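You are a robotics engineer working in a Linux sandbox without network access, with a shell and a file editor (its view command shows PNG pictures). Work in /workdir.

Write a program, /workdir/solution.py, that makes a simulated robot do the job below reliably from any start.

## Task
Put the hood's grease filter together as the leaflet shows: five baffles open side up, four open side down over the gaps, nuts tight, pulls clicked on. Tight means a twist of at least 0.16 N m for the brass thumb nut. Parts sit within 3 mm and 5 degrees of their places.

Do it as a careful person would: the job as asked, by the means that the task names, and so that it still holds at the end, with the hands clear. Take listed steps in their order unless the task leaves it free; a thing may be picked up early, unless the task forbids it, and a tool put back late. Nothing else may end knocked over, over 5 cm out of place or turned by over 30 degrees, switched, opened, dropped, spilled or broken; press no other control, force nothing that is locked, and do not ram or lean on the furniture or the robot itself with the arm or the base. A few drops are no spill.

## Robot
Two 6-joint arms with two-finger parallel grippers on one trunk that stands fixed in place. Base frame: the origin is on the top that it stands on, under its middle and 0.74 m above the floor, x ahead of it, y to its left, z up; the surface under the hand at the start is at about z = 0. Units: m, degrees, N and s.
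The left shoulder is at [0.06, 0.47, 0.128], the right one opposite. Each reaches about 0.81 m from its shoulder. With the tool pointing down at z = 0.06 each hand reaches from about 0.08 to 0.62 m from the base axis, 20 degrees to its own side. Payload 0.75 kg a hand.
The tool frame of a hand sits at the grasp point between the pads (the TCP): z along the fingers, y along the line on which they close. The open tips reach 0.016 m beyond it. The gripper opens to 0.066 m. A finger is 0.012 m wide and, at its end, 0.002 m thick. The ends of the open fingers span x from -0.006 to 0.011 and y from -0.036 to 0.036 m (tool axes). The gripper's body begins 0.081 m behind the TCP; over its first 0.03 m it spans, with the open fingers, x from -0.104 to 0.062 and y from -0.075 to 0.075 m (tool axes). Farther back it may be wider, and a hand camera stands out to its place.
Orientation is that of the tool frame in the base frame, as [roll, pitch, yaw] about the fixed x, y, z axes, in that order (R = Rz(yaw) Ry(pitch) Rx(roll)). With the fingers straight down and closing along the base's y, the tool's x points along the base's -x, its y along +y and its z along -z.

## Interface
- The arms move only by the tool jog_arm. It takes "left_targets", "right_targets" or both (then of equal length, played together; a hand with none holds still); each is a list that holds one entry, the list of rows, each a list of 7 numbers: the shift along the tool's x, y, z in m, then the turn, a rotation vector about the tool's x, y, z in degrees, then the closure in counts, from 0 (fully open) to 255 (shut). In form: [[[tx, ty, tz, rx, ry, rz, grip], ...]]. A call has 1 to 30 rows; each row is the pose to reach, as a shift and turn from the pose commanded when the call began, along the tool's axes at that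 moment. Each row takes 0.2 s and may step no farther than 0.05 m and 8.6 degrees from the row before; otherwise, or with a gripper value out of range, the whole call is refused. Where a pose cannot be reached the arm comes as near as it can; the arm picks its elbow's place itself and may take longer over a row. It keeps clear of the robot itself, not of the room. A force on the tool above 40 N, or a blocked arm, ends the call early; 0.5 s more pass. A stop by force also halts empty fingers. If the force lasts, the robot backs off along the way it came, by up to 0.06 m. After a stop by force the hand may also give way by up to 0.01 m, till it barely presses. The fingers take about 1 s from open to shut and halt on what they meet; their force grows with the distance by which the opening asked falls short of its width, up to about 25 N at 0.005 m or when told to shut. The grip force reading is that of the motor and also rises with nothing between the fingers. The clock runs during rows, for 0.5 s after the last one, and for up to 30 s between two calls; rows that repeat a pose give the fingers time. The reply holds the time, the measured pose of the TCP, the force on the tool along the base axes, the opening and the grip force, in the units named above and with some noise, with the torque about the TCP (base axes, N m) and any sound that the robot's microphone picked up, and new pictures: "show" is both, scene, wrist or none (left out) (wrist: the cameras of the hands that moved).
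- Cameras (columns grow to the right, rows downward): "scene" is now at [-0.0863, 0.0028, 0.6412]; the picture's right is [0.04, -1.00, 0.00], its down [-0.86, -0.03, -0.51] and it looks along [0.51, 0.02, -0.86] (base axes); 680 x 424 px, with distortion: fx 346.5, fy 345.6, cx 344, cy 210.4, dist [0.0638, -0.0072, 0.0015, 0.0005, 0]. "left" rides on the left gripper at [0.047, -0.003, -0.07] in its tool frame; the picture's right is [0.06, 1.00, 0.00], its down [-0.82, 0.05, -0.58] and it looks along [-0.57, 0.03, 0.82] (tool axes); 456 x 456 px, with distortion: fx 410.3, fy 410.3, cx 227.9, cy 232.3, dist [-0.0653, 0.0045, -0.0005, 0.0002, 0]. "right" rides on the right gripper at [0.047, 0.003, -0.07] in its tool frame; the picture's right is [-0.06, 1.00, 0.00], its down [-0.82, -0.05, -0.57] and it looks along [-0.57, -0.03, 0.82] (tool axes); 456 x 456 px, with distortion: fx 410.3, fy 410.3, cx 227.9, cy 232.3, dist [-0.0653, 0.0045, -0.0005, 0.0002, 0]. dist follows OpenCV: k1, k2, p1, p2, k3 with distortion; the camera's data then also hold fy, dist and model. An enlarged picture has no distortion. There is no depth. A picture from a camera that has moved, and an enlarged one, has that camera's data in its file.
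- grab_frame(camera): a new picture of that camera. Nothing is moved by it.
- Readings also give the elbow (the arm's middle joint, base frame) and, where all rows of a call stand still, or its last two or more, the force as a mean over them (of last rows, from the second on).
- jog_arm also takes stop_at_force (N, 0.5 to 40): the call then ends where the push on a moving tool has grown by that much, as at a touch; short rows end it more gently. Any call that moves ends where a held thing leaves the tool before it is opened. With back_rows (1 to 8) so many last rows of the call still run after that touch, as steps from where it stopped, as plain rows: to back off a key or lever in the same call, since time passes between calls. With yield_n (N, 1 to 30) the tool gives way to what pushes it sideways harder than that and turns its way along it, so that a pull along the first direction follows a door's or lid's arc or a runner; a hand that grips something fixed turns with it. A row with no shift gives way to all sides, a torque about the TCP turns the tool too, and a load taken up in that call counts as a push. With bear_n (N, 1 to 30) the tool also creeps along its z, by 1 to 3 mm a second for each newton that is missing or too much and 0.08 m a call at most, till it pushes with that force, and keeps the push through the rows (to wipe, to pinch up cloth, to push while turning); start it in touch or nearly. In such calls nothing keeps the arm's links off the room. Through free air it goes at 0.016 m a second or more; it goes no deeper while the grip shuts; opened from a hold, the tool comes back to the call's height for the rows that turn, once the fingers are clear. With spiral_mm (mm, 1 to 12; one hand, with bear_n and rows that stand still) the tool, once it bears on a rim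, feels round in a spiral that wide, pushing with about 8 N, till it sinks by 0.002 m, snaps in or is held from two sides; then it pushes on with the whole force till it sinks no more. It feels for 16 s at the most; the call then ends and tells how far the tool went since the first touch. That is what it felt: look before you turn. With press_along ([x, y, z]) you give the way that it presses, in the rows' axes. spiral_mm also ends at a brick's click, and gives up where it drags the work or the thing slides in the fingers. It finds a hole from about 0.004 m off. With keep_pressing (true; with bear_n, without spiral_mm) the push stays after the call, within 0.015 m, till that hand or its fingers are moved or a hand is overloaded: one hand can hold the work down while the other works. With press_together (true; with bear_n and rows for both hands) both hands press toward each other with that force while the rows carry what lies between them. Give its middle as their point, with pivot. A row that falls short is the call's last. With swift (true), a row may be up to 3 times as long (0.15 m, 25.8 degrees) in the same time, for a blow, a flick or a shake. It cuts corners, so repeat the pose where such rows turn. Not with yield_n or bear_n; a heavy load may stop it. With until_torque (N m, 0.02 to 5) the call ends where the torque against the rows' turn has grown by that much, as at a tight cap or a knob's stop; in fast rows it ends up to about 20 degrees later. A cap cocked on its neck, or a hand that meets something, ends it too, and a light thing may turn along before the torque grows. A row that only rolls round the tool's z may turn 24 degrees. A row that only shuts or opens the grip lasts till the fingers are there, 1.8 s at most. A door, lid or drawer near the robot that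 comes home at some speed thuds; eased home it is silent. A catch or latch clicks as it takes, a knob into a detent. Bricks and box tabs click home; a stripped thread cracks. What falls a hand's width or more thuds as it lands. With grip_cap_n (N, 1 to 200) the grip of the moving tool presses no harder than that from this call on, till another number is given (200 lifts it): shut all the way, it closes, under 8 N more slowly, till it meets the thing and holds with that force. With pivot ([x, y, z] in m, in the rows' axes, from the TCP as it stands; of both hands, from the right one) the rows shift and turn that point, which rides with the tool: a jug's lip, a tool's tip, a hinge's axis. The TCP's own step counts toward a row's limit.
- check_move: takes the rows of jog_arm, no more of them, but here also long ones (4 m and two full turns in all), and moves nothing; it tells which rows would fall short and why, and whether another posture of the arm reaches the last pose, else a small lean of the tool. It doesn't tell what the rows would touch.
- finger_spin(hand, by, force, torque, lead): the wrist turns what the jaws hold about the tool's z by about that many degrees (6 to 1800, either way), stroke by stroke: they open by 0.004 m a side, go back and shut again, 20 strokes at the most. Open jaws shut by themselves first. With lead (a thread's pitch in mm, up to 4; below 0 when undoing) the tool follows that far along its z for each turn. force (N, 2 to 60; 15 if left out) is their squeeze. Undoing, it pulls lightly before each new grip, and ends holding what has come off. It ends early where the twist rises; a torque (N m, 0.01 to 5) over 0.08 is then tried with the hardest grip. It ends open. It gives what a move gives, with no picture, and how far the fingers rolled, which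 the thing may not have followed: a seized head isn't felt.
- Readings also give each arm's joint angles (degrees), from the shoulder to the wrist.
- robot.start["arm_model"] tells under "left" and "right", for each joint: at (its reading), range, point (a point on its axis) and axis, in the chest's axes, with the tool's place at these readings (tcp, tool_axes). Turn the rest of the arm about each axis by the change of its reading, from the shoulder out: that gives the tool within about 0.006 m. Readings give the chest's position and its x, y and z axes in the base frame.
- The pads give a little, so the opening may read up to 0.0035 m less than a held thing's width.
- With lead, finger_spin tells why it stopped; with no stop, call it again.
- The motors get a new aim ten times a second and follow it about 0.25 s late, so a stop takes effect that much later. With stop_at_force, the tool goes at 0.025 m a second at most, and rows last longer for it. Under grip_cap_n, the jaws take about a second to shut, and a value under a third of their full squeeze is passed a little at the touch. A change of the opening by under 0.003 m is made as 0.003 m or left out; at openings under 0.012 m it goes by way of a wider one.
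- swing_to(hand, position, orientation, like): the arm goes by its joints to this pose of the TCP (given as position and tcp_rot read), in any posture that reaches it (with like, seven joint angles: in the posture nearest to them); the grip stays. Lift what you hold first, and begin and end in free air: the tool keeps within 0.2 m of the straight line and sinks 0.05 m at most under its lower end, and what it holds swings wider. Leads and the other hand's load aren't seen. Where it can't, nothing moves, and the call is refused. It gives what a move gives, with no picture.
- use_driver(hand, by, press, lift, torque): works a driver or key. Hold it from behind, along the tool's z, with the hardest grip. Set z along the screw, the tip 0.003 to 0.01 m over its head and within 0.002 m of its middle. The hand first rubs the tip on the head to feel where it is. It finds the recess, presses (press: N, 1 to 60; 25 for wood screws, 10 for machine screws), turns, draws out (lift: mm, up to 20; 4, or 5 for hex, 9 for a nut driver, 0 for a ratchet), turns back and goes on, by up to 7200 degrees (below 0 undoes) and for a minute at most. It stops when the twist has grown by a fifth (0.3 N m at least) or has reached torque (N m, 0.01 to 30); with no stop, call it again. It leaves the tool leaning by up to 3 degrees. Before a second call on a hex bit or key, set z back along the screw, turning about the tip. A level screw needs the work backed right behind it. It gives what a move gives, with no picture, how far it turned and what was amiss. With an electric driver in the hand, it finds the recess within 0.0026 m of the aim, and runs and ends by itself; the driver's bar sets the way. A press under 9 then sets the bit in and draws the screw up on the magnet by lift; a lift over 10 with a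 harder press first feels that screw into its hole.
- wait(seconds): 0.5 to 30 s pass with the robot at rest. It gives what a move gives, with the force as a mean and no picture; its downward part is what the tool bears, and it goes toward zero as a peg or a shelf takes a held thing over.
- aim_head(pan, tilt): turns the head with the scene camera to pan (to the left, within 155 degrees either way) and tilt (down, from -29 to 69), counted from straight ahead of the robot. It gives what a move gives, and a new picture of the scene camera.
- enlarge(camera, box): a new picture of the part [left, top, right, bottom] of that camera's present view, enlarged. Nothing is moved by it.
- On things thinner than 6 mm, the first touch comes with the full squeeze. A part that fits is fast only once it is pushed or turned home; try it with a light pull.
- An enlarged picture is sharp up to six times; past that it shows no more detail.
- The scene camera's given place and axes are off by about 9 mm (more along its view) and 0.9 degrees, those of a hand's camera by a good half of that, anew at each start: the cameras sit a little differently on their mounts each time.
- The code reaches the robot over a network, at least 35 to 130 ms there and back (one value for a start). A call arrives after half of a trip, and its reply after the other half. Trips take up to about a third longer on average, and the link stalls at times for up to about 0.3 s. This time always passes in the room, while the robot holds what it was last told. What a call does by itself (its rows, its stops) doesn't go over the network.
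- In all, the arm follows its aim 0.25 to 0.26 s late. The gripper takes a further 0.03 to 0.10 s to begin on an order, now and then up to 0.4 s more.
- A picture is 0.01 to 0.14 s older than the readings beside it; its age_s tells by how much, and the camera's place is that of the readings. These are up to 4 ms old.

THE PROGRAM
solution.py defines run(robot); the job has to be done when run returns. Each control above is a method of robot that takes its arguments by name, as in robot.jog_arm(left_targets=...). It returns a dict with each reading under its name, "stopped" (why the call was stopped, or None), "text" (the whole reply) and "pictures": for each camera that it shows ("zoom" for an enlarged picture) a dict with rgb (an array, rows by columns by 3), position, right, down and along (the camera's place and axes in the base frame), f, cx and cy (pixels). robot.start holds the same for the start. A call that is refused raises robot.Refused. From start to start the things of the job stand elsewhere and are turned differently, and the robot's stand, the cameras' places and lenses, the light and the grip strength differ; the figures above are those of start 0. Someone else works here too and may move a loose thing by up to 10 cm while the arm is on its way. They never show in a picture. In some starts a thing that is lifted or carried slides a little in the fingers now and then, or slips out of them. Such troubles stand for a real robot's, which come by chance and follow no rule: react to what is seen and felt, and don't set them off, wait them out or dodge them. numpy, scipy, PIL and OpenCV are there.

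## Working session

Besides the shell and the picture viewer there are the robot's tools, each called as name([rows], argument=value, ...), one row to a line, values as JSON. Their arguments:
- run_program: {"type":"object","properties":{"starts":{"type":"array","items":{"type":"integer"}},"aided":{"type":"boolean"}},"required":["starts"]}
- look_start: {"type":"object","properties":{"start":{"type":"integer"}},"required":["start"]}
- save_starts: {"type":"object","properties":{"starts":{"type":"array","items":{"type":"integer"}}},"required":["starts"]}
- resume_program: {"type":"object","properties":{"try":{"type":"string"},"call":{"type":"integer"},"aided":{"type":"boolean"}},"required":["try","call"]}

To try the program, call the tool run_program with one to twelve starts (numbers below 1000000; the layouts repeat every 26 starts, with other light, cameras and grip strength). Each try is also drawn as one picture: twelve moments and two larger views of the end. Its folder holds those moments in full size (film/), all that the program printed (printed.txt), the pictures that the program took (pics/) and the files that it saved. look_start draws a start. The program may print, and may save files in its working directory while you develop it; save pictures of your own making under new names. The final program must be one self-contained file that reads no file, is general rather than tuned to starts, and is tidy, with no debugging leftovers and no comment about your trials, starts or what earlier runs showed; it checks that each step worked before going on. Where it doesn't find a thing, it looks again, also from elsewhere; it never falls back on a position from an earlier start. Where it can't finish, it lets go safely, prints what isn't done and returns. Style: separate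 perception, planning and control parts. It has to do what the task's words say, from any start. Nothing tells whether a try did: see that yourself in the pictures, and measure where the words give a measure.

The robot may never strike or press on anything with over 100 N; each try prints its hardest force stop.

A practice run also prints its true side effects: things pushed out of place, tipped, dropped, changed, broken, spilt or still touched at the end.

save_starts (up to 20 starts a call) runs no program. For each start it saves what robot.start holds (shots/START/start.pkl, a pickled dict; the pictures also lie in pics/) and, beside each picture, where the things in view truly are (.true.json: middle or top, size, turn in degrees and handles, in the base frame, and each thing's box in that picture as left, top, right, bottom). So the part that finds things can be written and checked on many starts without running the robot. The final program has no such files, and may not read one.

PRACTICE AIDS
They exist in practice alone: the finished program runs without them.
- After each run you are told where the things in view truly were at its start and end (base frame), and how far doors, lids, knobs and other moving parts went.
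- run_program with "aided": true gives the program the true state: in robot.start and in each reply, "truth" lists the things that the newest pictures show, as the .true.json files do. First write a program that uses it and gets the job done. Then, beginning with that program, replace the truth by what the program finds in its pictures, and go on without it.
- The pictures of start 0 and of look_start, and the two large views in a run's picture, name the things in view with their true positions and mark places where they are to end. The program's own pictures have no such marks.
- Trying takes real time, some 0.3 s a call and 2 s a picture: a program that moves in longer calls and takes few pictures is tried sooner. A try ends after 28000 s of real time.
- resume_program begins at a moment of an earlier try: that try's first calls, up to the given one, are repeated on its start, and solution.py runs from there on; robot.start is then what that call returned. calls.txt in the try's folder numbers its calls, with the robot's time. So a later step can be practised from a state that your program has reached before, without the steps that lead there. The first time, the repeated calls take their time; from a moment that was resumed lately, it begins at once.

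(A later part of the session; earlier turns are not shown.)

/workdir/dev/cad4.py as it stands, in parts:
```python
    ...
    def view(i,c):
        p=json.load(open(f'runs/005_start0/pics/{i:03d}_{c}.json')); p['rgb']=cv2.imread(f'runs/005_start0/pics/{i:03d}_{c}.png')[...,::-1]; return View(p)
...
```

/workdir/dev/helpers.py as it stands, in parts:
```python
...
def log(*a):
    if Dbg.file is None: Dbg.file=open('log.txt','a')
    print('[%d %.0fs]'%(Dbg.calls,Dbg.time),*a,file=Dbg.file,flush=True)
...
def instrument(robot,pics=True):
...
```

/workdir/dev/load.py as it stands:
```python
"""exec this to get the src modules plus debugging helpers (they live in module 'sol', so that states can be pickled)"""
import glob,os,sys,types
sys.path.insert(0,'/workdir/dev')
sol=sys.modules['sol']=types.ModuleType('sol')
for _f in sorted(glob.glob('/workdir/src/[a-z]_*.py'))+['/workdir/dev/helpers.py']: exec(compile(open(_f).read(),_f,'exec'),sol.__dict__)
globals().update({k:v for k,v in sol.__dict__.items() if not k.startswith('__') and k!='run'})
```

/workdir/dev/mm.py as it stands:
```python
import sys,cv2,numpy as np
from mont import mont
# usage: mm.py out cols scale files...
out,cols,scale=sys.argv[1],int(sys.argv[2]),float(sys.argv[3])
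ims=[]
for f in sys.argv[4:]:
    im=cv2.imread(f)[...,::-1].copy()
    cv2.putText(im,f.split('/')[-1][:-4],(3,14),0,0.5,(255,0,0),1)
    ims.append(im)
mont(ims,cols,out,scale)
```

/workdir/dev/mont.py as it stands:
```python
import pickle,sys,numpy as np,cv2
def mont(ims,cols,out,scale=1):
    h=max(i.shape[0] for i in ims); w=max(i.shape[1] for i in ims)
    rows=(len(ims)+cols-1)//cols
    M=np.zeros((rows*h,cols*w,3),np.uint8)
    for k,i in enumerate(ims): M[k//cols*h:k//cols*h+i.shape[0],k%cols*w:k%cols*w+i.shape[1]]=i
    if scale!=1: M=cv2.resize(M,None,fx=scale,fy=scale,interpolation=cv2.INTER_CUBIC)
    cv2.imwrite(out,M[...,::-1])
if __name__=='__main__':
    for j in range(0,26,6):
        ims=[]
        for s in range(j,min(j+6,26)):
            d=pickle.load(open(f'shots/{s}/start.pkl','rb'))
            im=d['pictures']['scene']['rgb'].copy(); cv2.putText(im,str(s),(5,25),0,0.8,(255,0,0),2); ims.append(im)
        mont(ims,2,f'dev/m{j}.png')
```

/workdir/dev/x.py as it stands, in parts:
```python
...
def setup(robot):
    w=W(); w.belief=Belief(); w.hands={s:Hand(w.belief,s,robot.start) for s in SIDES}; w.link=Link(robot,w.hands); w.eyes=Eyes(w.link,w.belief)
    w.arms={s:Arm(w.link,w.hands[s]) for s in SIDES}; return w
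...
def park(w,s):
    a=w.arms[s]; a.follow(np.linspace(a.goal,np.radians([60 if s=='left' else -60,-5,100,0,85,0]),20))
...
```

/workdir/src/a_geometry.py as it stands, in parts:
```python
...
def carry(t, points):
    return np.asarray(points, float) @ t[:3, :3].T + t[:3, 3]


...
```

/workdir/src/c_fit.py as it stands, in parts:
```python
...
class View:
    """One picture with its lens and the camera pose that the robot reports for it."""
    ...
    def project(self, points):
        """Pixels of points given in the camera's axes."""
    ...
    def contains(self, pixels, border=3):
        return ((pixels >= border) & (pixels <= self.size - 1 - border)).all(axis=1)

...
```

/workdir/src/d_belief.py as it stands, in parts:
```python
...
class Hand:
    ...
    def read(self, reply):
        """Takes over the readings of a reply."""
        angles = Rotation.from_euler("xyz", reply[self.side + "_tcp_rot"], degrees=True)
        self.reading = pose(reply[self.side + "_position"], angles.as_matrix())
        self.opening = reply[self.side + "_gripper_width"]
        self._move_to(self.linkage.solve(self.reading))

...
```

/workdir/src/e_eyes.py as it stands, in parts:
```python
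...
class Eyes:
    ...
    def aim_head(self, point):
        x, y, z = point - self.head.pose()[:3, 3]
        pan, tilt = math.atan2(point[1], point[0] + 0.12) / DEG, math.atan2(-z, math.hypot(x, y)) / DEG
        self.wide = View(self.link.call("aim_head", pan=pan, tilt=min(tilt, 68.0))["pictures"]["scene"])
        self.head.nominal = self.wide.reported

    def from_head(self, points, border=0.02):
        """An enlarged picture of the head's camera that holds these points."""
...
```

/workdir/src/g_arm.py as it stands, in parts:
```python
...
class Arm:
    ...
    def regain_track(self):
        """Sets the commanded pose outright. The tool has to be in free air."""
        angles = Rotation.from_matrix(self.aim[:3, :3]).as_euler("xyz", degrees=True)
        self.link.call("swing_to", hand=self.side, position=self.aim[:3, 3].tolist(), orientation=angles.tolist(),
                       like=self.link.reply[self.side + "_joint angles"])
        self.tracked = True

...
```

```bash
cd /workdir && cat runs/021_start0/log.txt | cut -c1-200 | grep -v "fit bar\|fit frame"
```

```text
[307 332s] 0.01 [-0.7 -0.  24.3] [ 4.5  8.6 -1.2] 0.0226 [(' pull', [0.327, -0.06, 0.051], 135.0, 0)]
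[309 333s] 0.005 [-0.4 -0.  21.3] [1.  0.8 1.7] 0.0226 [(' pull', [0.328, -0.06, 0.048], 136.0, 0)]
[311 334s] 0.002 [-0.3  0.2 19. ] [0.2 0.7 1.5] 0.0226 [(' pull', [0.328, -0.06, 0.046], 135.0, 0)]
[313 336s] open [-0.5 -0.1 17.8] [-0.7  0.1  1. ] 0.0395 [(' pull', [0.328, -0.059, 0.043], 138.0, 0)]
[313 336s] CHECKPOINT 
[314 336s]   fit pull sup 0.73 ext 88 |u| 2.5 [-0.5  0.1  3.9 -1.   1.   0. ] 0.03s
[314 336s] [  -0.4 -134.9   45.8   -1.     0.9    0. ]
[317 338s] regrip [-0.8  0.1 16.3] [2.5 2.7 1.5] 0.0226 [(' pull', [0.328, -0.059, 0.043], 138.0, 0)]
[319 340s] -0.002 [-0.7  0.2 16.2] [-0.4  1.1 11.9] 0.0226 [(' pull', [0.328, -0.059, 0.043], 138.0, 0)]
[321 341s] -0.005 [-0.7  0.3 16.2] [-0.3 -1.4 13.2] 0.0224 [(' pull', [0.328, -0.059, 0.043], 138.0, 0)]
[322 342s] TEXT jog_arm ['heard: snap']
[323 342s] -0.008 [-0.5  0.3 15.2] [-1.8 -3.1 13.7] 0.0224 [(' pull', [0.328, -0.059, 0.042], 139.0, 2)]
[325 343s] -0.012 [-0.5  0.3 15.2] [-4.8 -5.3 19. ] 0.0224 [(' pull', [0.328, -0.059, 0.042], 139.0, 2)]
[327 345s] -0.016 [-0.4  0.4 15. ] [-6.8 -8.6 22.9] 0.0224 [(' pull', [0.328, -0.059, 0.042], 139.0, 2)]
[329 346s] -0.02 [ 0.3  1.1 12.9] [-5.2 -6.9 21.7] 0.0224 [(' pull', [0.328, -0.059, 0.042], 139.0, 2)]
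[331 348s] back [-1.8 -0.2 16. ] [-1.8 -1.8 -5.4] 0.0224 [(' pull', [0.326, -0.061, 0.046], 139.0, 1)]
[333 349s] 0.003 [-2.3 -0.2 17.3] [-0.7 -0.9 -6.2] 0.0224 [(' pull', [0.325, -0.061, 0.047], 139.0, 1)]
[335 350s] 0.006 [-2.9 -0.5 18.2] [-0.6  0.6 -9.8] 0.0224 [(' pull', [0.325, -0.061, 0.048], 139.0, 1)]
[337 352s] 0.009 [-2.7 -0.2 19.8] [  0.4   1.9 -10.7] 0.0226 [(' pull', [0.325, -0.061, 0.049], 139.0, 1)]
[339 353s] 0.012 [-3.  -0.7 20.8] [ -0.3   1.6 -11.4] 0.0226 [(' pull', [0.325, -0.061, 0.051], 139.0, 2)]
```

```bash
cd /workdir
cat > solution.py <<'E'
exec(open('/workdir/dev/load.py').read())
exec(open('/workdir/dev/x.py').read(),sol.__dict__); globals().update({k:v for k,v in sol.__dict__.items() if not k.startswith('__')})
def run(robot):
    t0=time.time()
    instrument(robot); w=setup(robot); eyes,arms,hands=w.eyes,w.arms,w.hands
    for s in SIDES:
        arms[s].regain_track(); park(w,s)
    log('wall',t0,time.time())
    for x,y in ((.36,.5),(.36,.17),(.36,-.17),(.36,-.5)):
        eyes.aim_head(np.array([x-.03,y,0]))
        for pts in (box((x-.33,x+.05),(y-.28,y+.28),(0,)),box((x-.05,x+.35),(y-.28,y+.28),(0,))):
            eyes.from_head(pts,0)
    log('wall',time.time())
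E
```

```text
(no output)
```

run_program(starts=[27,28,30,35])

```text
start 27: the program ran to its end; ended at 16 s after 17 calls; force stops 0; side effects: none; picture: runs/022_start27/film.png
truly, at the start (base frame, m): filter frame middle [0.37, -0.13, 0.025], turned -90.0 degrees; filter baffle middle [0.33, 0.311, 0.016], turned 90.0 degrees; filter baffle middle [0.33, 0.253, 0.016], turned 90.0 degrees; filter baffle middle [0.33, 0.195, 0.016], turned -90.0 degrees; filter baffle middle [0.33, 0.137, 0.016], turned 90.0 degrees; filter baffle middle [0.33, 0.079, 0.016], turned -90.0 degrees; filter baffle middle [0.33, -0.329, 0.016], turned 90.0 degrees; filter baffle middle [0.33, -0.385, 0.016], turned -90.0 degrees; filter baffle middle [0.33, -0.441, 0.016], turned 90.0 degrees; filter baffle middle [0.33, -0.497, 0.016], turned 90.0 degrees; blue clamp bar middle [0.493, 0.195, 0.021], turned -90.0 degrees; blue clamp bar middle [0.493, -0.455, 0.021], turned -90.0 degrees; black pull middle [0.396, -0.549, 0.023], turned 90.0 degrees; black pull middle [0.288, -0.654, 0.014], turned 52.0 degrees; brass thumb nut middle [0.209, -0.563, 0.011], turned 142.0 degrees; brass thumb nut middle [0.134, -0.307, 0.007], turned -162.0 degrees
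truly, at the end (base frame, m): filter frame middle [0.37, -0.13, 0.025], turned -90.0 degrees; filter baffle middle [0.33, 0.311, 0.016], turned 90.0 degrees; filter baffle middle [0.33, 0.195, 0.016], turned -90.0 degrees; filter baffle middle [0.33, 0.137, 0.016], turned 90.0 degrees; filter baffle middle [0.33, 0.079, 0.016], turned -90.0 degrees; filter baffle middle [0.33, -0.329, 0.016], turned 90.0 degrees; filter baffle middle [0.33, -0.385, 0.016], turned -90.0 degrees; filter baffle middle [0.33, -0.441, 0.016], turned 90.0 degrees; filter baffle middle [0.33, -0.497, 0.016], turned 90.0 degrees; blue clamp bar middle [0.493, 0.195, 0.021], turned -90.0 degrees; blue clamp bar middle [0.493, -0.455, 0.021], turned -90.0 degrees; black pull middle [0.396, -0.549, 0.023], turned 90.0 degrees; black pull middle [0.288, -0.654, 0.014], turned 52.0 degrees; brass thumb nut middle [0.209, -0.563, 0.011], turned 142.0 degrees; brass thumb nut middle [0.134, -0.307, 0.007], turned -162.0 degrees; brass thumb nut middle [0.568, -0.436, 0.007], turned -139.0 degrees

start 28: the program ran to its end; ended at 16 s after 16 calls; force stops 0; side effects: none; picture: runs/022_start28/film.png
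truly, at the start (base frame, m): filter frame middle [0.37, 0.07, 0.025], turned -90.0 degrees; filter baffle middle [0.33, 0.511, 0.016], turned 90.0 degrees; filter baffle middle [0.33, 0.453, 0.016], turned 90.0 degrees; filter baffle middle [0.33, 0.395, 0.016], turned -90.0 degrees; filter baffle middle [0.33, 0.337, 0.016], turned 90.0 degrees; filter baffle middle [0.33, 0.279, 0.016], turned -90.0 degrees; filter baffle middle [0.33, -0.129, 0.016], turned 90.0 degrees; filter baffle middle [0.092, -0.199, 0.007], turned 0.0 degrees; filter baffle middle [0.33, -0.241, 0.016], turned 90.0 degrees; filter baffle middle [0.33, -0.297, 0.016], turned 90.0 degrees; blue clamp bar middle [0.493, 0.395, 0.021], turned -90.0 degrees; blue clamp bar middle [0.493, -0.255, 0.021], turned -90.0 degrees; black pull middle [0.396, -0.349, 0.023], turned 90.0 degrees; black pull middle [0.293, -0.383, 0.023], turned -72.0 degrees; brass thumb nut middle [0.609, -0.25, 0.007], turned 144.0 degrees; brass thumb nut middle [0.225, -0.437, 0.007], turned 141.0 degrees
truly, at the end (base frame, m): filter frame middle [0.37, 0.07, 0.025], turned -90.0 degrees; filter baffle middle [0.33, 0.279, 0.016], turned -90.0 degrees; filter baffle middle [0.33, -0.129, 0.016], turned 90.0 degrees; filter baffle middle [0.092, -0.199, 0.007], turned 0.0 degrees; filter baffle middle [0.33, -0.241, 0.016], turned 90.0 degrees; filter baffle middle [0.33, -0.297, 0.016], turned 90.0 degrees; blue clamp bar middle [0.493, 0.395, 0.021], turned -90.0 degrees; blue clamp bar middle [0.493, -0.255, 0.021], turned -90.0 degrees; black pull middle [0.396, -0.349, 0.023], turned 90.0 degrees; black pull middle [0.293, -0.383, 0.023], turned -72.0 degrees; brass thumb nut middle [0.609, -0.25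, 0.007], turned 144.0 degrees; brass thumb nut middle [0.225, -0.437, 0.007], turned 141.0 degrees; brass thumb nut middle [0.295, -0.459, 0.007], turned -138.0 degrees; brass thumb nut middle [0.606, -0.356, 0.007], turned -29.0 degrees; baffle board middle [0.37, 0.395, 0.009], turned -90.0 degrees

start 30: the program ran to its end; ended at 14 s after 16 calls; force stops 0; side effects: none; picture: runs/022_start30/film.png
truly, at the start (base frame, m): filter frame middle [0.33, -0.036, 0.025], turned -88.0 degrees; filter baffle middle [0.28, 0.411, 0.016], turned 90.0 degrees; filter baffle middle [0.28, 0.353, 0.016], turned 90.0 degrees; filter baffle middle [0.28, 0.295, 0.016], turned -90.0 degrees; filter baffle middle [0.28, 0.237, 0.016], turned 90.0 degrees; filter baffle middle [0.28, 0.179, 0.016], turned -90.0 degrees; filter baffle middle [0.28, -0.229, 0.016], turned 90.0 degrees; filter baffle middle [0.28, -0.285, 0.016], turned -90.0 degrees; filter baffle middle [0.28, -0.341, 0.016], turned 90.0 degrees; filter baffle middle [0.28, -0.397, 0.016], turned 90.0 degrees; blue clamp bar middle [0.443, 0.295, 0.021], turned -90.0 degrees; blue clamp bar middle [0.443, -0.355, 0.021], turned -90.0 degrees; black pull middle [0.346, -0.449, 0.023], turned 90.0 degrees; black pull middle [0.518, -0.315, 0.014], turned 8.0 degrees; brass thumb nut middle [0.24, -0.57, 0.007], turned -103.0 degrees; brass thumb nut middle [0.384, -0.6, 0.007], turned 169.0 degrees
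truly, at the end (base frame, m): filter frame middle [0.33, -0.036, 0.025], turned -88.0 degrees; filter baffle middle [0.28, 0.411, 0.016], turned 90.0 degrees; filter baffle middle [0.28, 0.353, 0.016], turned 90.0 degrees; filter baffle middle [0.28, 0.237, 0.016], turned 90.0 degrees; filter baffle middle [0.28, 0.179, 0.016], turned -90.0 degrees; filter baffle middle [0.28, -0.229, 0.016], turned 90.0 degrees; filter baffle middle [0.28, -0.285, 0.016], turned -90.0 degrees; filter baffle middle [0.28, -0.341, 0.016], turned 90.0 degrees; filter baffle middle [0.28, -0.397, 0.016], turned 90.0 degrees; blue clamp bar middle [0.443, 0.295, 0.021], turned -90.0 degrees; blue clamp bar middle [0.443, -0.355, 0.021], turned -90.0 degrees; black pull middle [0.346, -0.449, 0.023], turned 90.0 degrees; black pull middle [0.518, -0.315, 0.014], turned 8.0 degrees; brass thumb nut middle [0.24, -0.57, 0.007], turned -103.0 degrees; brass thumb nut middle [0.384, -0.6, 0.007], turned 169.0 degrees; brass thumb nut middle [0.045, -0.304, 0.007], turned 42.0 degrees

start 35: the program ran to its end; ended at 15 s after 16 calls; force stops 0; side effects: none; picture: runs/022_start35/film.png
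truly, at the start (base frame, m): filter frame middle [0.37, -0.13, 0.025], turned -90.0 degrees; filter baffle middle [0.33, 0.311, 0.016], turned 90.0 degrees; filter baffle middle [0.33, 0.253, 0.016], turned 90.0 degrees; filter baffle middle [0.388, 0.438, 0.007], turned -74.0 degrees; filter baffle middle [0.33, 0.137, 0.016], turned 90.0 degrees; filter baffle middle [0.33, 0.079, 0.016], turned -90.0 degrees; filter baffle middle [0.33, -0.329, 0.016], turned 90.0 degrees; filter baffle middle [0.33, -0.385, 0.016], turned -90.0 degrees; filter baffle middle [0.33, -0.441, 0.016], turned 90.0 degrees; filter baffle middle [0.33, -0.497, 0.016], turned 90.0 degrees; blue clamp bar middle [0.493, 0.195, 0.021], turned -90.0 degrees; blue clamp bar middle [0.493, -0.455, 0.021], turned -90.0 degrees; black pull middle [0.396, -0.549, 0.023], turned 90.0 degrees; black pull middle [0.583, -0.656, 0.014], turned 51.0 degrees; brass thumb nut middle [0.068, -0.316, 0.007], turned -50.0 degrees; brass thumb nut middle [0.393, -0.651, 0.007], turned -87.0 degrees
truly, at the end (base frame, m): filter frame middle [0.37, -0.13, 0.025], turned -90.0 degrees; filter baffle middle [0.33, 0.311, 0.016], turned 90.0 degrees; filter baffle middle [0.33, 0.253, 0.016], turned 90.0 degrees; filter baffle middle [0.388, 0.438, 0.007], turned -74.0 degrees; filter baffle middle [0.33, 0.137, 0.016], turned 90.0 degrees; filter baffle middle [0.33, 0.079, 0.016], turned -90.0 degrees; filter baffle middle [0.33, -0.329, 0.016], turned 90.0 degrees; filter baffle middle [0.33, -0.385, 0.016], turned -90.0 degrees; filter baffle middle [0.33, -0.441, 0.016], turned 90.0 degrees; filter baffle middle [0.33, -0.497, 0.016], turned 90.0 degrees; blue clamp bar middle [0.493, 0.195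, 0.021], turned -90.0 degrees; blue clamp bar middle [0.493, -0.455, 0.021], turned -90.0 degrees; black pull middle [0.396, -0.549, 0.023], turned 90.0 degrees; black pull middle [0.583, -0.656, 0.014], turned 51.0 degrees; brass thumb nut middle [0.068, -0.316, 0.007], turned -50.0 degrees; brass thumb nut middle [0.393, -0.651, 0.007], turned -87.0 degrees
```

```bash
cd /workdir; grep wall runs/02[2-9]*/log.txt; ls runs/022*/pics; cat runs/022*/pics/006_zoom.json
```

```text
runs/022_start27/log.txt:[4 8s] wall 1798312546.522721 1798312558.9662542
runs/022_start27/log.txt:[17 16s] wall 1798312585.941673
runs/022_start28/log.txt:[4 10s] wall 1798312543.803735 1798312560.349785
runs/022_start28/log.txt:[16 16s] wall 1798312581.685544
runs/022_start30/log.txt:[4 7s] wall 1798312546.3970838 1798312557.2149055
runs/022_start30/log.txt:[16 14s] wall 1798312579.5319343
runs/022_start35/log.txt:[4 7s] wall 1798312544.2389562 1798312555.9035916
runs/022_start35/log.txt:[16 14s] wall 1798312578.500961
runs/022_start27/pics:
000_left.json
000_left.png
000_right.json
000_right.png
000_scene.json
000_scene.png
006_scene.json
006_scene.png
007_zoom.json
007_zoom.png
008_zoom.json
008_zoom.png
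009_scene.json
009_scene.png
010_zoom.json
010_zoom.png
011_zoom.json
011_zoom.png
012_scene.json
012_scene.png
013_scene.json
013_scene.png
014_zoom.json
014_zoom.png
015_zoom.json
015_zoom.png
016_scene.json
016_scene.png
017_zoom.json
017_zoom.png
018_zoom.json
018_zoom.png

runs/022_start28/pics:
000_left.json
000_left.png
000_right.json
000_right.png
000_scene.json
000_scene.png
006_scene.json
006_scene.png
007_zoom.json
007_zoom.png
008_zoom.json
008_zoom.png
009_scene.json
009_scene.png
010_zoom.json
010_zoom.png
011_zoom.json
011_zoom.png
012_scene.json
012_scene.png
013_zoom.json
013_zoom.png
014_zoom.json
014_zoom.png
015_scene.json
015_scene.png
016_zoom.json
016_zoom.png
017_zoom.json
017_zoom.png

runs/022_start30/pics:
000_left.json
000_left.png
000_right.json
000_right.png
000_scene.json
000_scene.png
006_scene.json
006_scene.png
007_zoom.json
007_zoom.png
008_zoom.json
008_zoom.png
009_scene.json
009_scene.png
010_zoom.json
010_zoom.png
011_zoom.json
011_zoom.png
012_scene.json
012_scene.png
013_zoom.json
013_zoom.png
014_zoom.json
014_zoom.png
015_scene.json
015_scene.png
016_zoom.json
016_zoom.png
017_zoom.json
017_zoom.png

runs/022_start35/pics:
000_left.json
000_left.png
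000_right.json
000_right.png
000_scene.json
000_scene.png
006_scene.json
006_scene.png
007_zoom.json
007_zoom.png
008_zoom.json
008_zoom.png
009_scene.json
009_scene.png
010_zoom.json
010_zoom.png
011_zoom.json
011_zoom.png
012_scene.json
012_scene.png
013_zoom.json
013_zoom.png
014_zoom.json
014_zoom.png
015_scene.json
015_scene.png
016_zoom.json
016_zoom.png
017_zoom.json
017_zoom.pngcat: 'runs/022*/pics/006_zoom.json': No such file or directory
```

```bash
cd /workdir && python dev/mm.py dev/a.png 3 0.85 runs/022_start28/pics/0{06,07,08,09,10,11,12,13,14,15,16,17}*.png; cat runs/022_start28/pics/013_zoom.json; cat runs/022_start28/pics/012_scene.json
```

```text
{"position": [-0.085, -0.0281, 0.6479], "right": [-0.3517, -0.9361, 0.0], "down": [-0.7616, 0.2861, -0.5814], "along": [0.5443, -0.2045, -0.8136], "f": 583.1, "cx": 303.7, "cy": 80.6, "age_s": 0.095}{"position": [-0.085, -0.0281, 0.6479], "right": [-0.3516, -0.9361, 0.0], "down": [-0.7616, 0.2861, -0.5814], "along": [0.5443, -0.2044, -0.8136], "f": 249.1, "cx": 344.0, "cy": 210.4, "fy": 248.5, "dist": [0.0638, -0.0072, 0.0015, 0.0005, 0], "model": "radial", "age_s": 0.091}
```

View /workdir/dev/a.png

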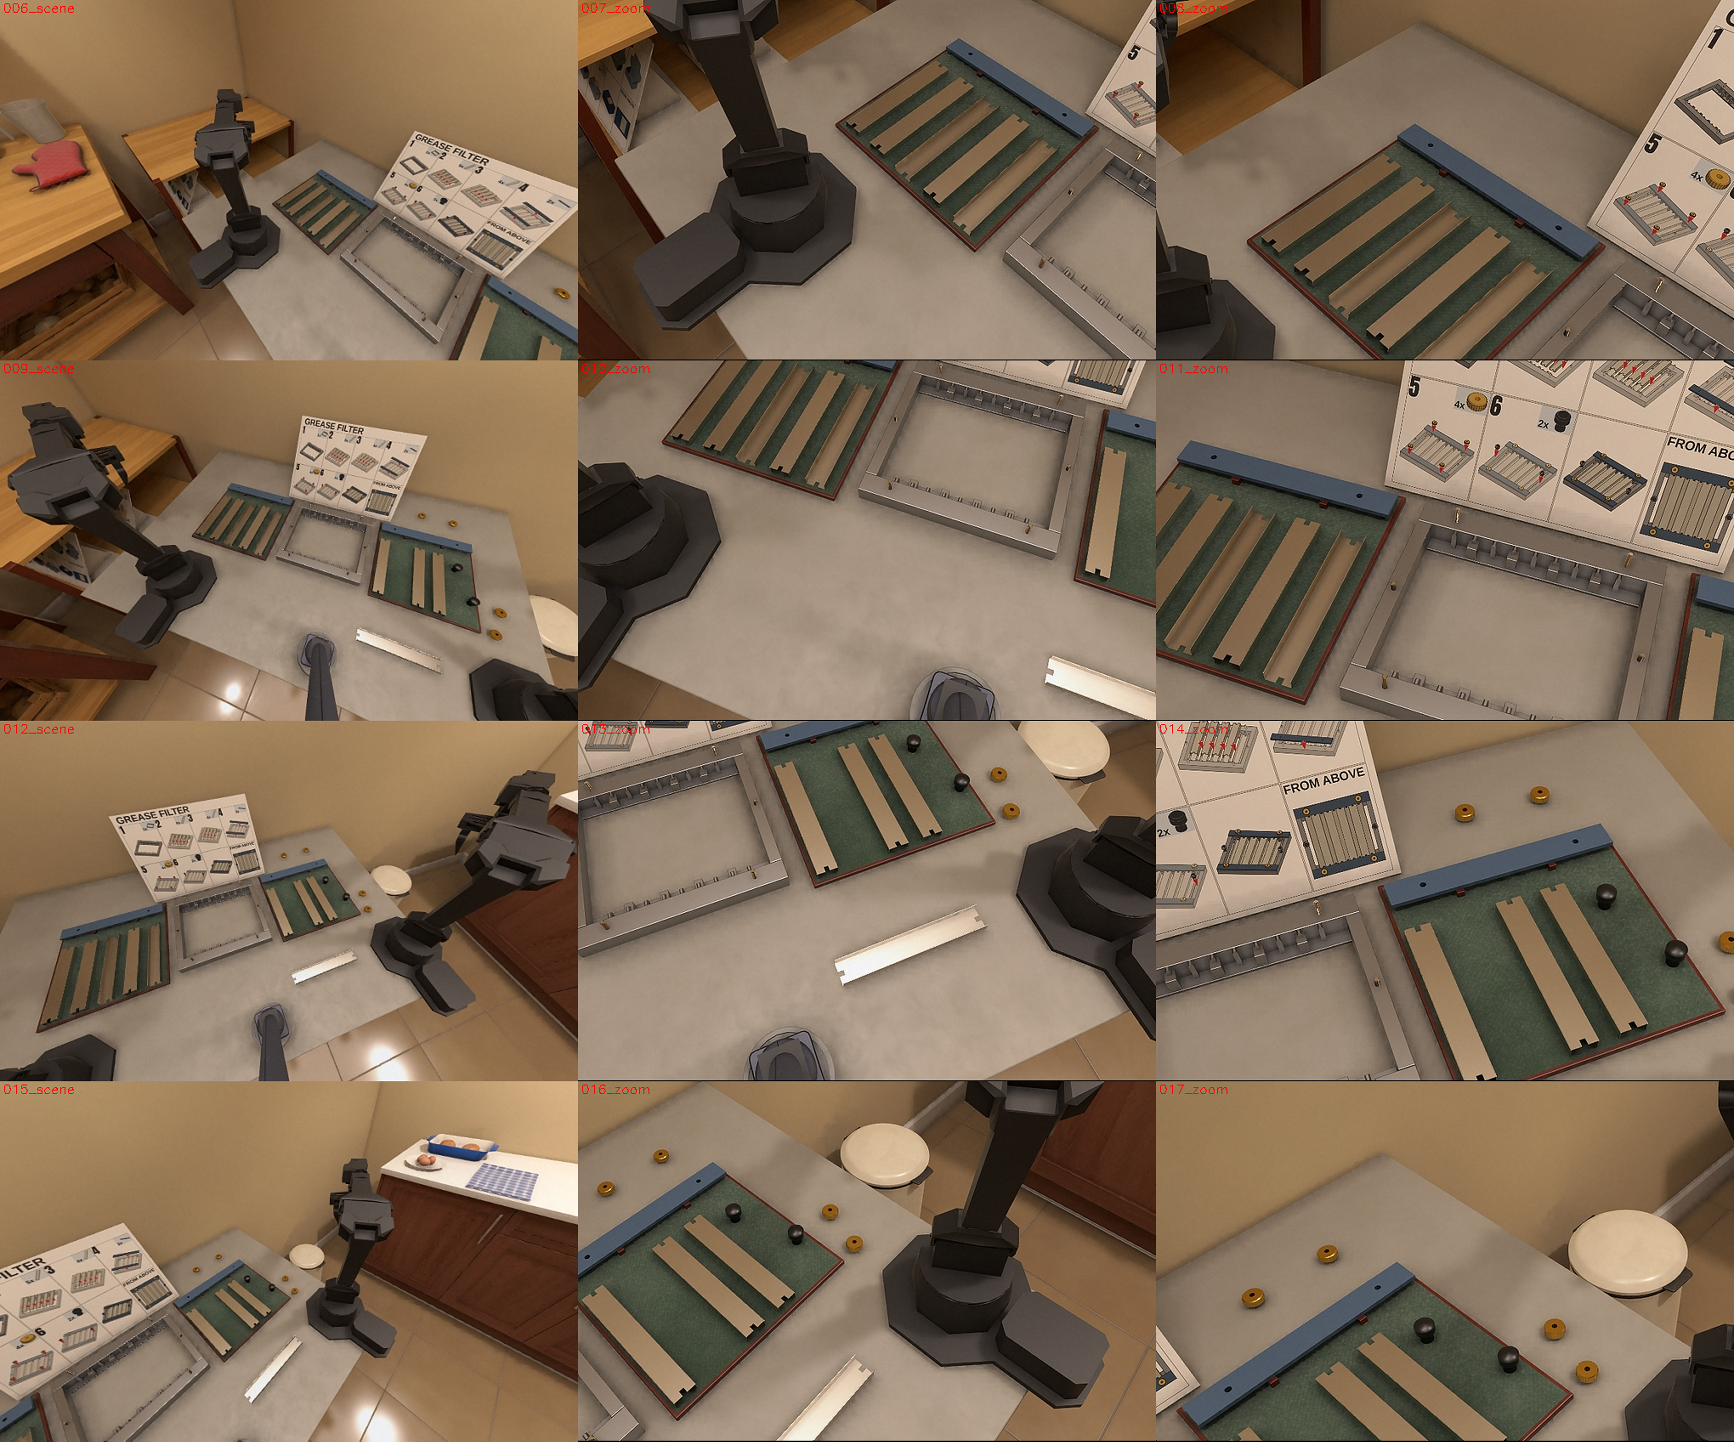

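```bash
cd /workdir && cat > dev/t3.py <<'E'
exec(open('/workdir/dev/load.py').read())
import json
def loadview(f):
    d=json.load(open(f[:-4]+'.json')); d['rgb']=cv2.imread(f)[...,::-1]; return View(d)
STEP=1.5*MM
def top(view,h):
    xs,ys=np.arange(-.05,.8,STEP),np.arange(-.8,.8,STEP)
    P=np.stack([*np.meshgrid(xs,ys,indexing='ij'),np.full((len(xs),len(ys)),h)],2)
    px=view.project(carry(inv(view.reported),P.reshape(-1,3))); ok=view.contains(px).reshape(len(xs),-1)
    r,c=np.flatnonzero(ok.any(1)),np.flatnonzero(ok.any(0)); sl=np.s_[r[0]:r[-1]+1,c[0]:c[-1]+1]
    return cv2.remap(view.log,px.reshape(len(xs),-1,2)[sl].astype(np.float32),None,cv2.INTER_LINEAR,borderMode=cv2.BORDER_REPLICATE),ok[sl],P[sl]
def blob(f):
    c=cv2.GaussianBlur(f,(0,0),3.5); s=cv2.GaussianBlur(f,(0,0),1.5)
    ring=np.sort([np.roll(s,(round(15*math.cos(a)),round(15*math.sin(a))),(0,1)) for a in np.arange(8)*math.pi/4],axis=0)
    return c-ring[-2]
ims=[]
for f in sys.argv[1:]:
    v=loadview(f); L,ok,P=top(v,.015)
    im=(np.exp(L)-20).clip(0,255).astype(np.uint8)
    for name,feat,col in (('n',L[...,1]-L[...,2],(255,0,0)),('p',-L[...,1],(0,0,255))):
        b=blob(feat)*ok; pk=(b==cv2.dilate(b,np.ones((21,21))))&(b>.08)
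        for r,c in zip(*np.nonzero(pk)): cv2.putText(im,'%d'%(b[r,c]*100),(c+8,r+4),0,.45,col,1); cv2.circle(im,(c,r),2,col,-1)
    ims.append(im[:480,:800])
mont(ims,2,'dev/a.png')
E
python dev/t3.py runs/022_start28/pics/01[34]_zoom.png runs/022_start27/pics/01[4578]_zoom.png runs/022_start35/pics/01[67]_zoom.png
```

```text
(no output)
```

View /workdir/dev/a.png

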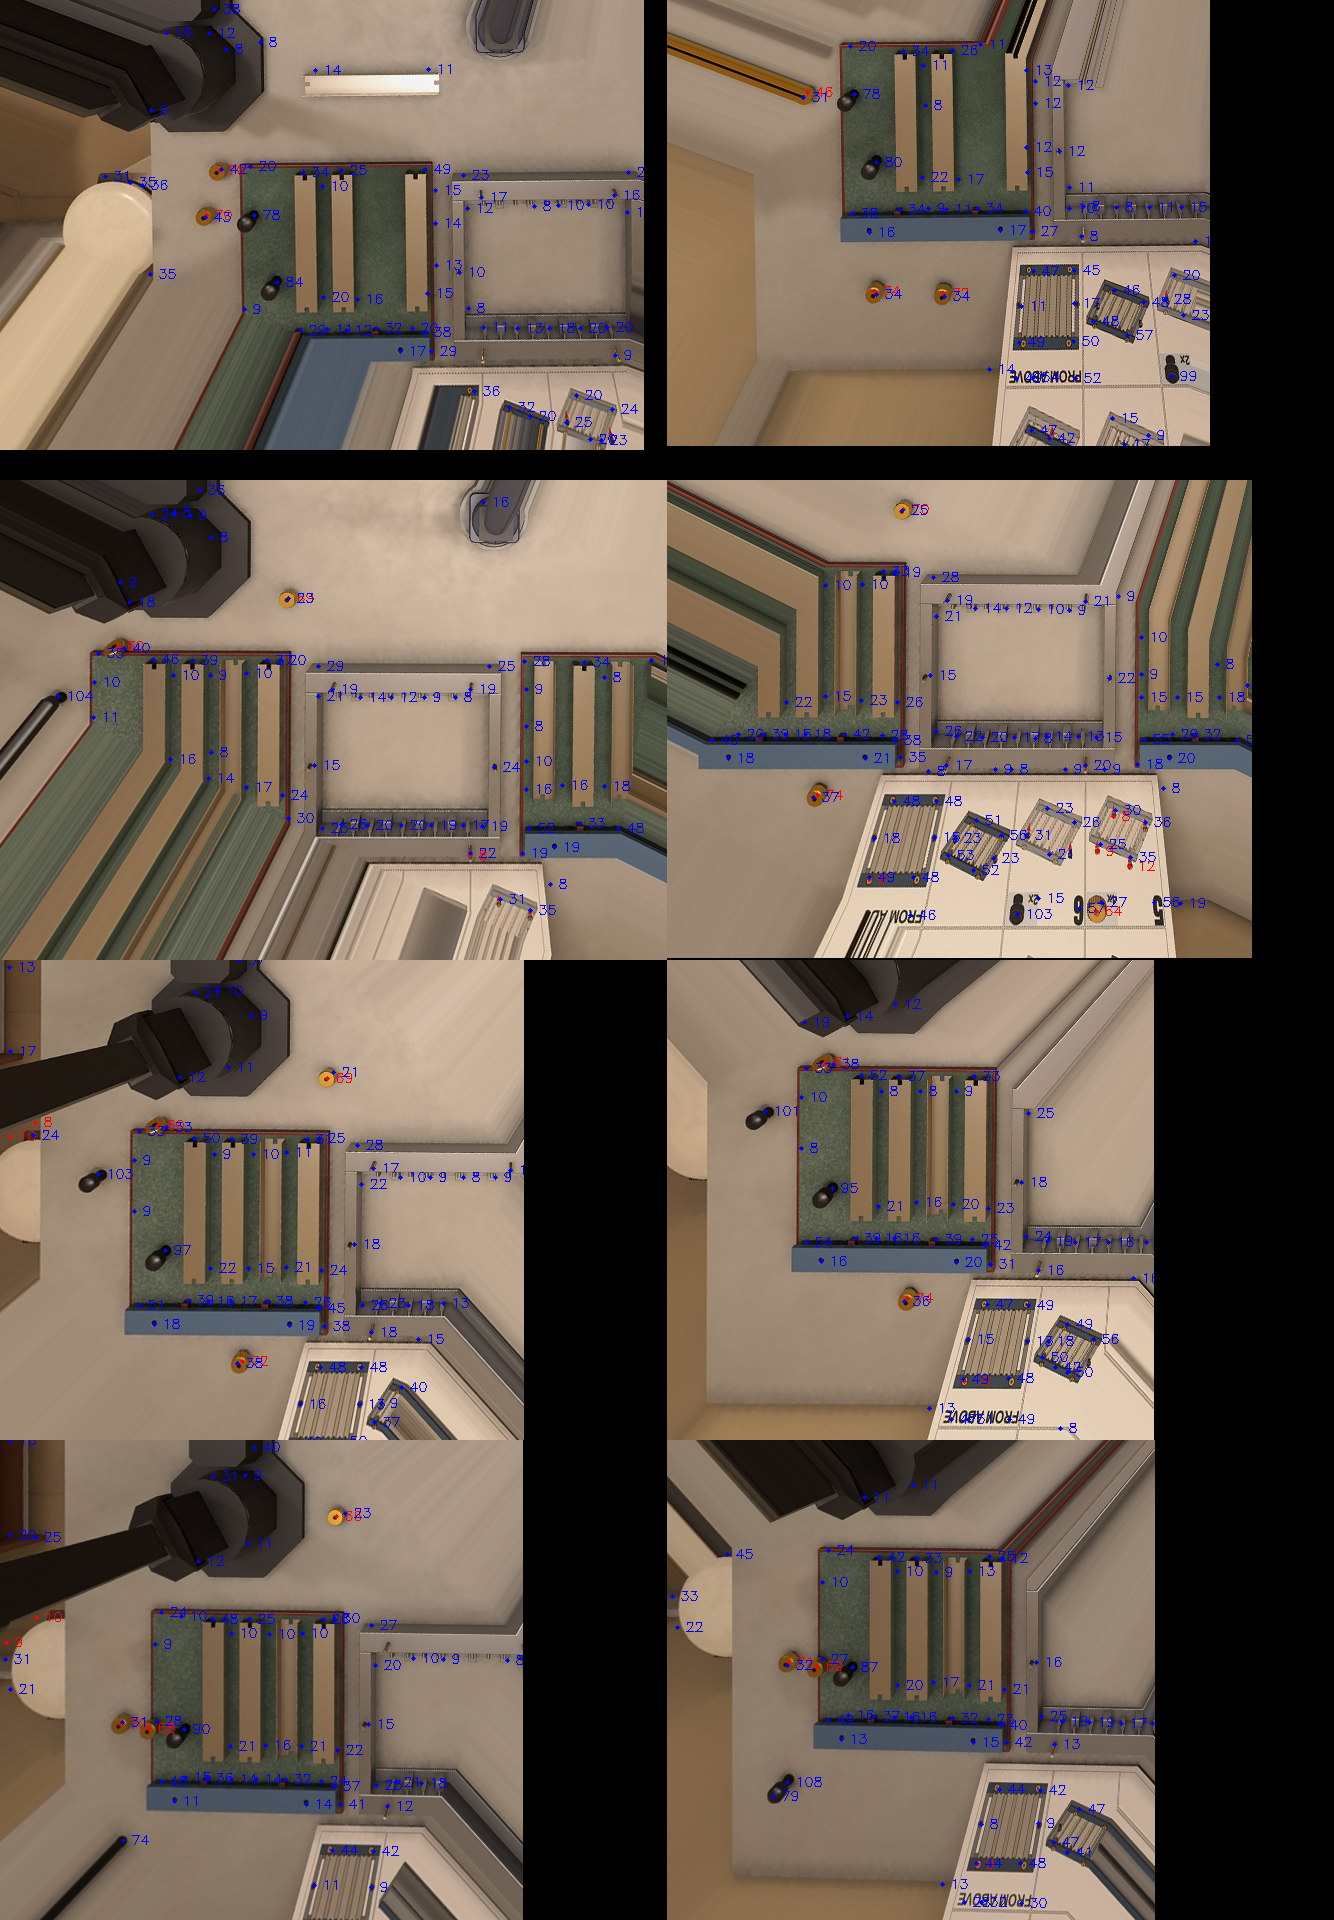

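```bash
cd /workdir; ls; wc -l src/* dev/*.py
```

```text
dev
pics
runs
shots
solution.py
src
start0
  185 src/a_geometry.py
  111 src/b_models.py
  165 src/c_fit.py
  162 src/d_belief.py
   75 src/e_eyes.py
  104 src/g_arm.py
   51 dev/armfit.py
   22 dev/armfit2.py
   35 dev/cad.py
   20 dev/cad2.py
   35 dev/cad3.py
   45 dev/cad4.py
   44 dev/exp9.py
   14 dev/fing.py
   15 dev/fing2.py
   46 dev/fing3.py
   43 dev/fing4.py
    9 dev/fr.py
   67 dev/helpers.py
   47 dev/lib0.py
    6 dev/load.py
   13 dev/meas0.py
   10 dev/mm.py
   15 dev/mont.py
   43 dev/reg.py
   13 dev/summ.py
    9 dev/t1.py
   26 dev/t2.py
   24 dev/t3.py
   26 dev/x.py
 1480 total
```

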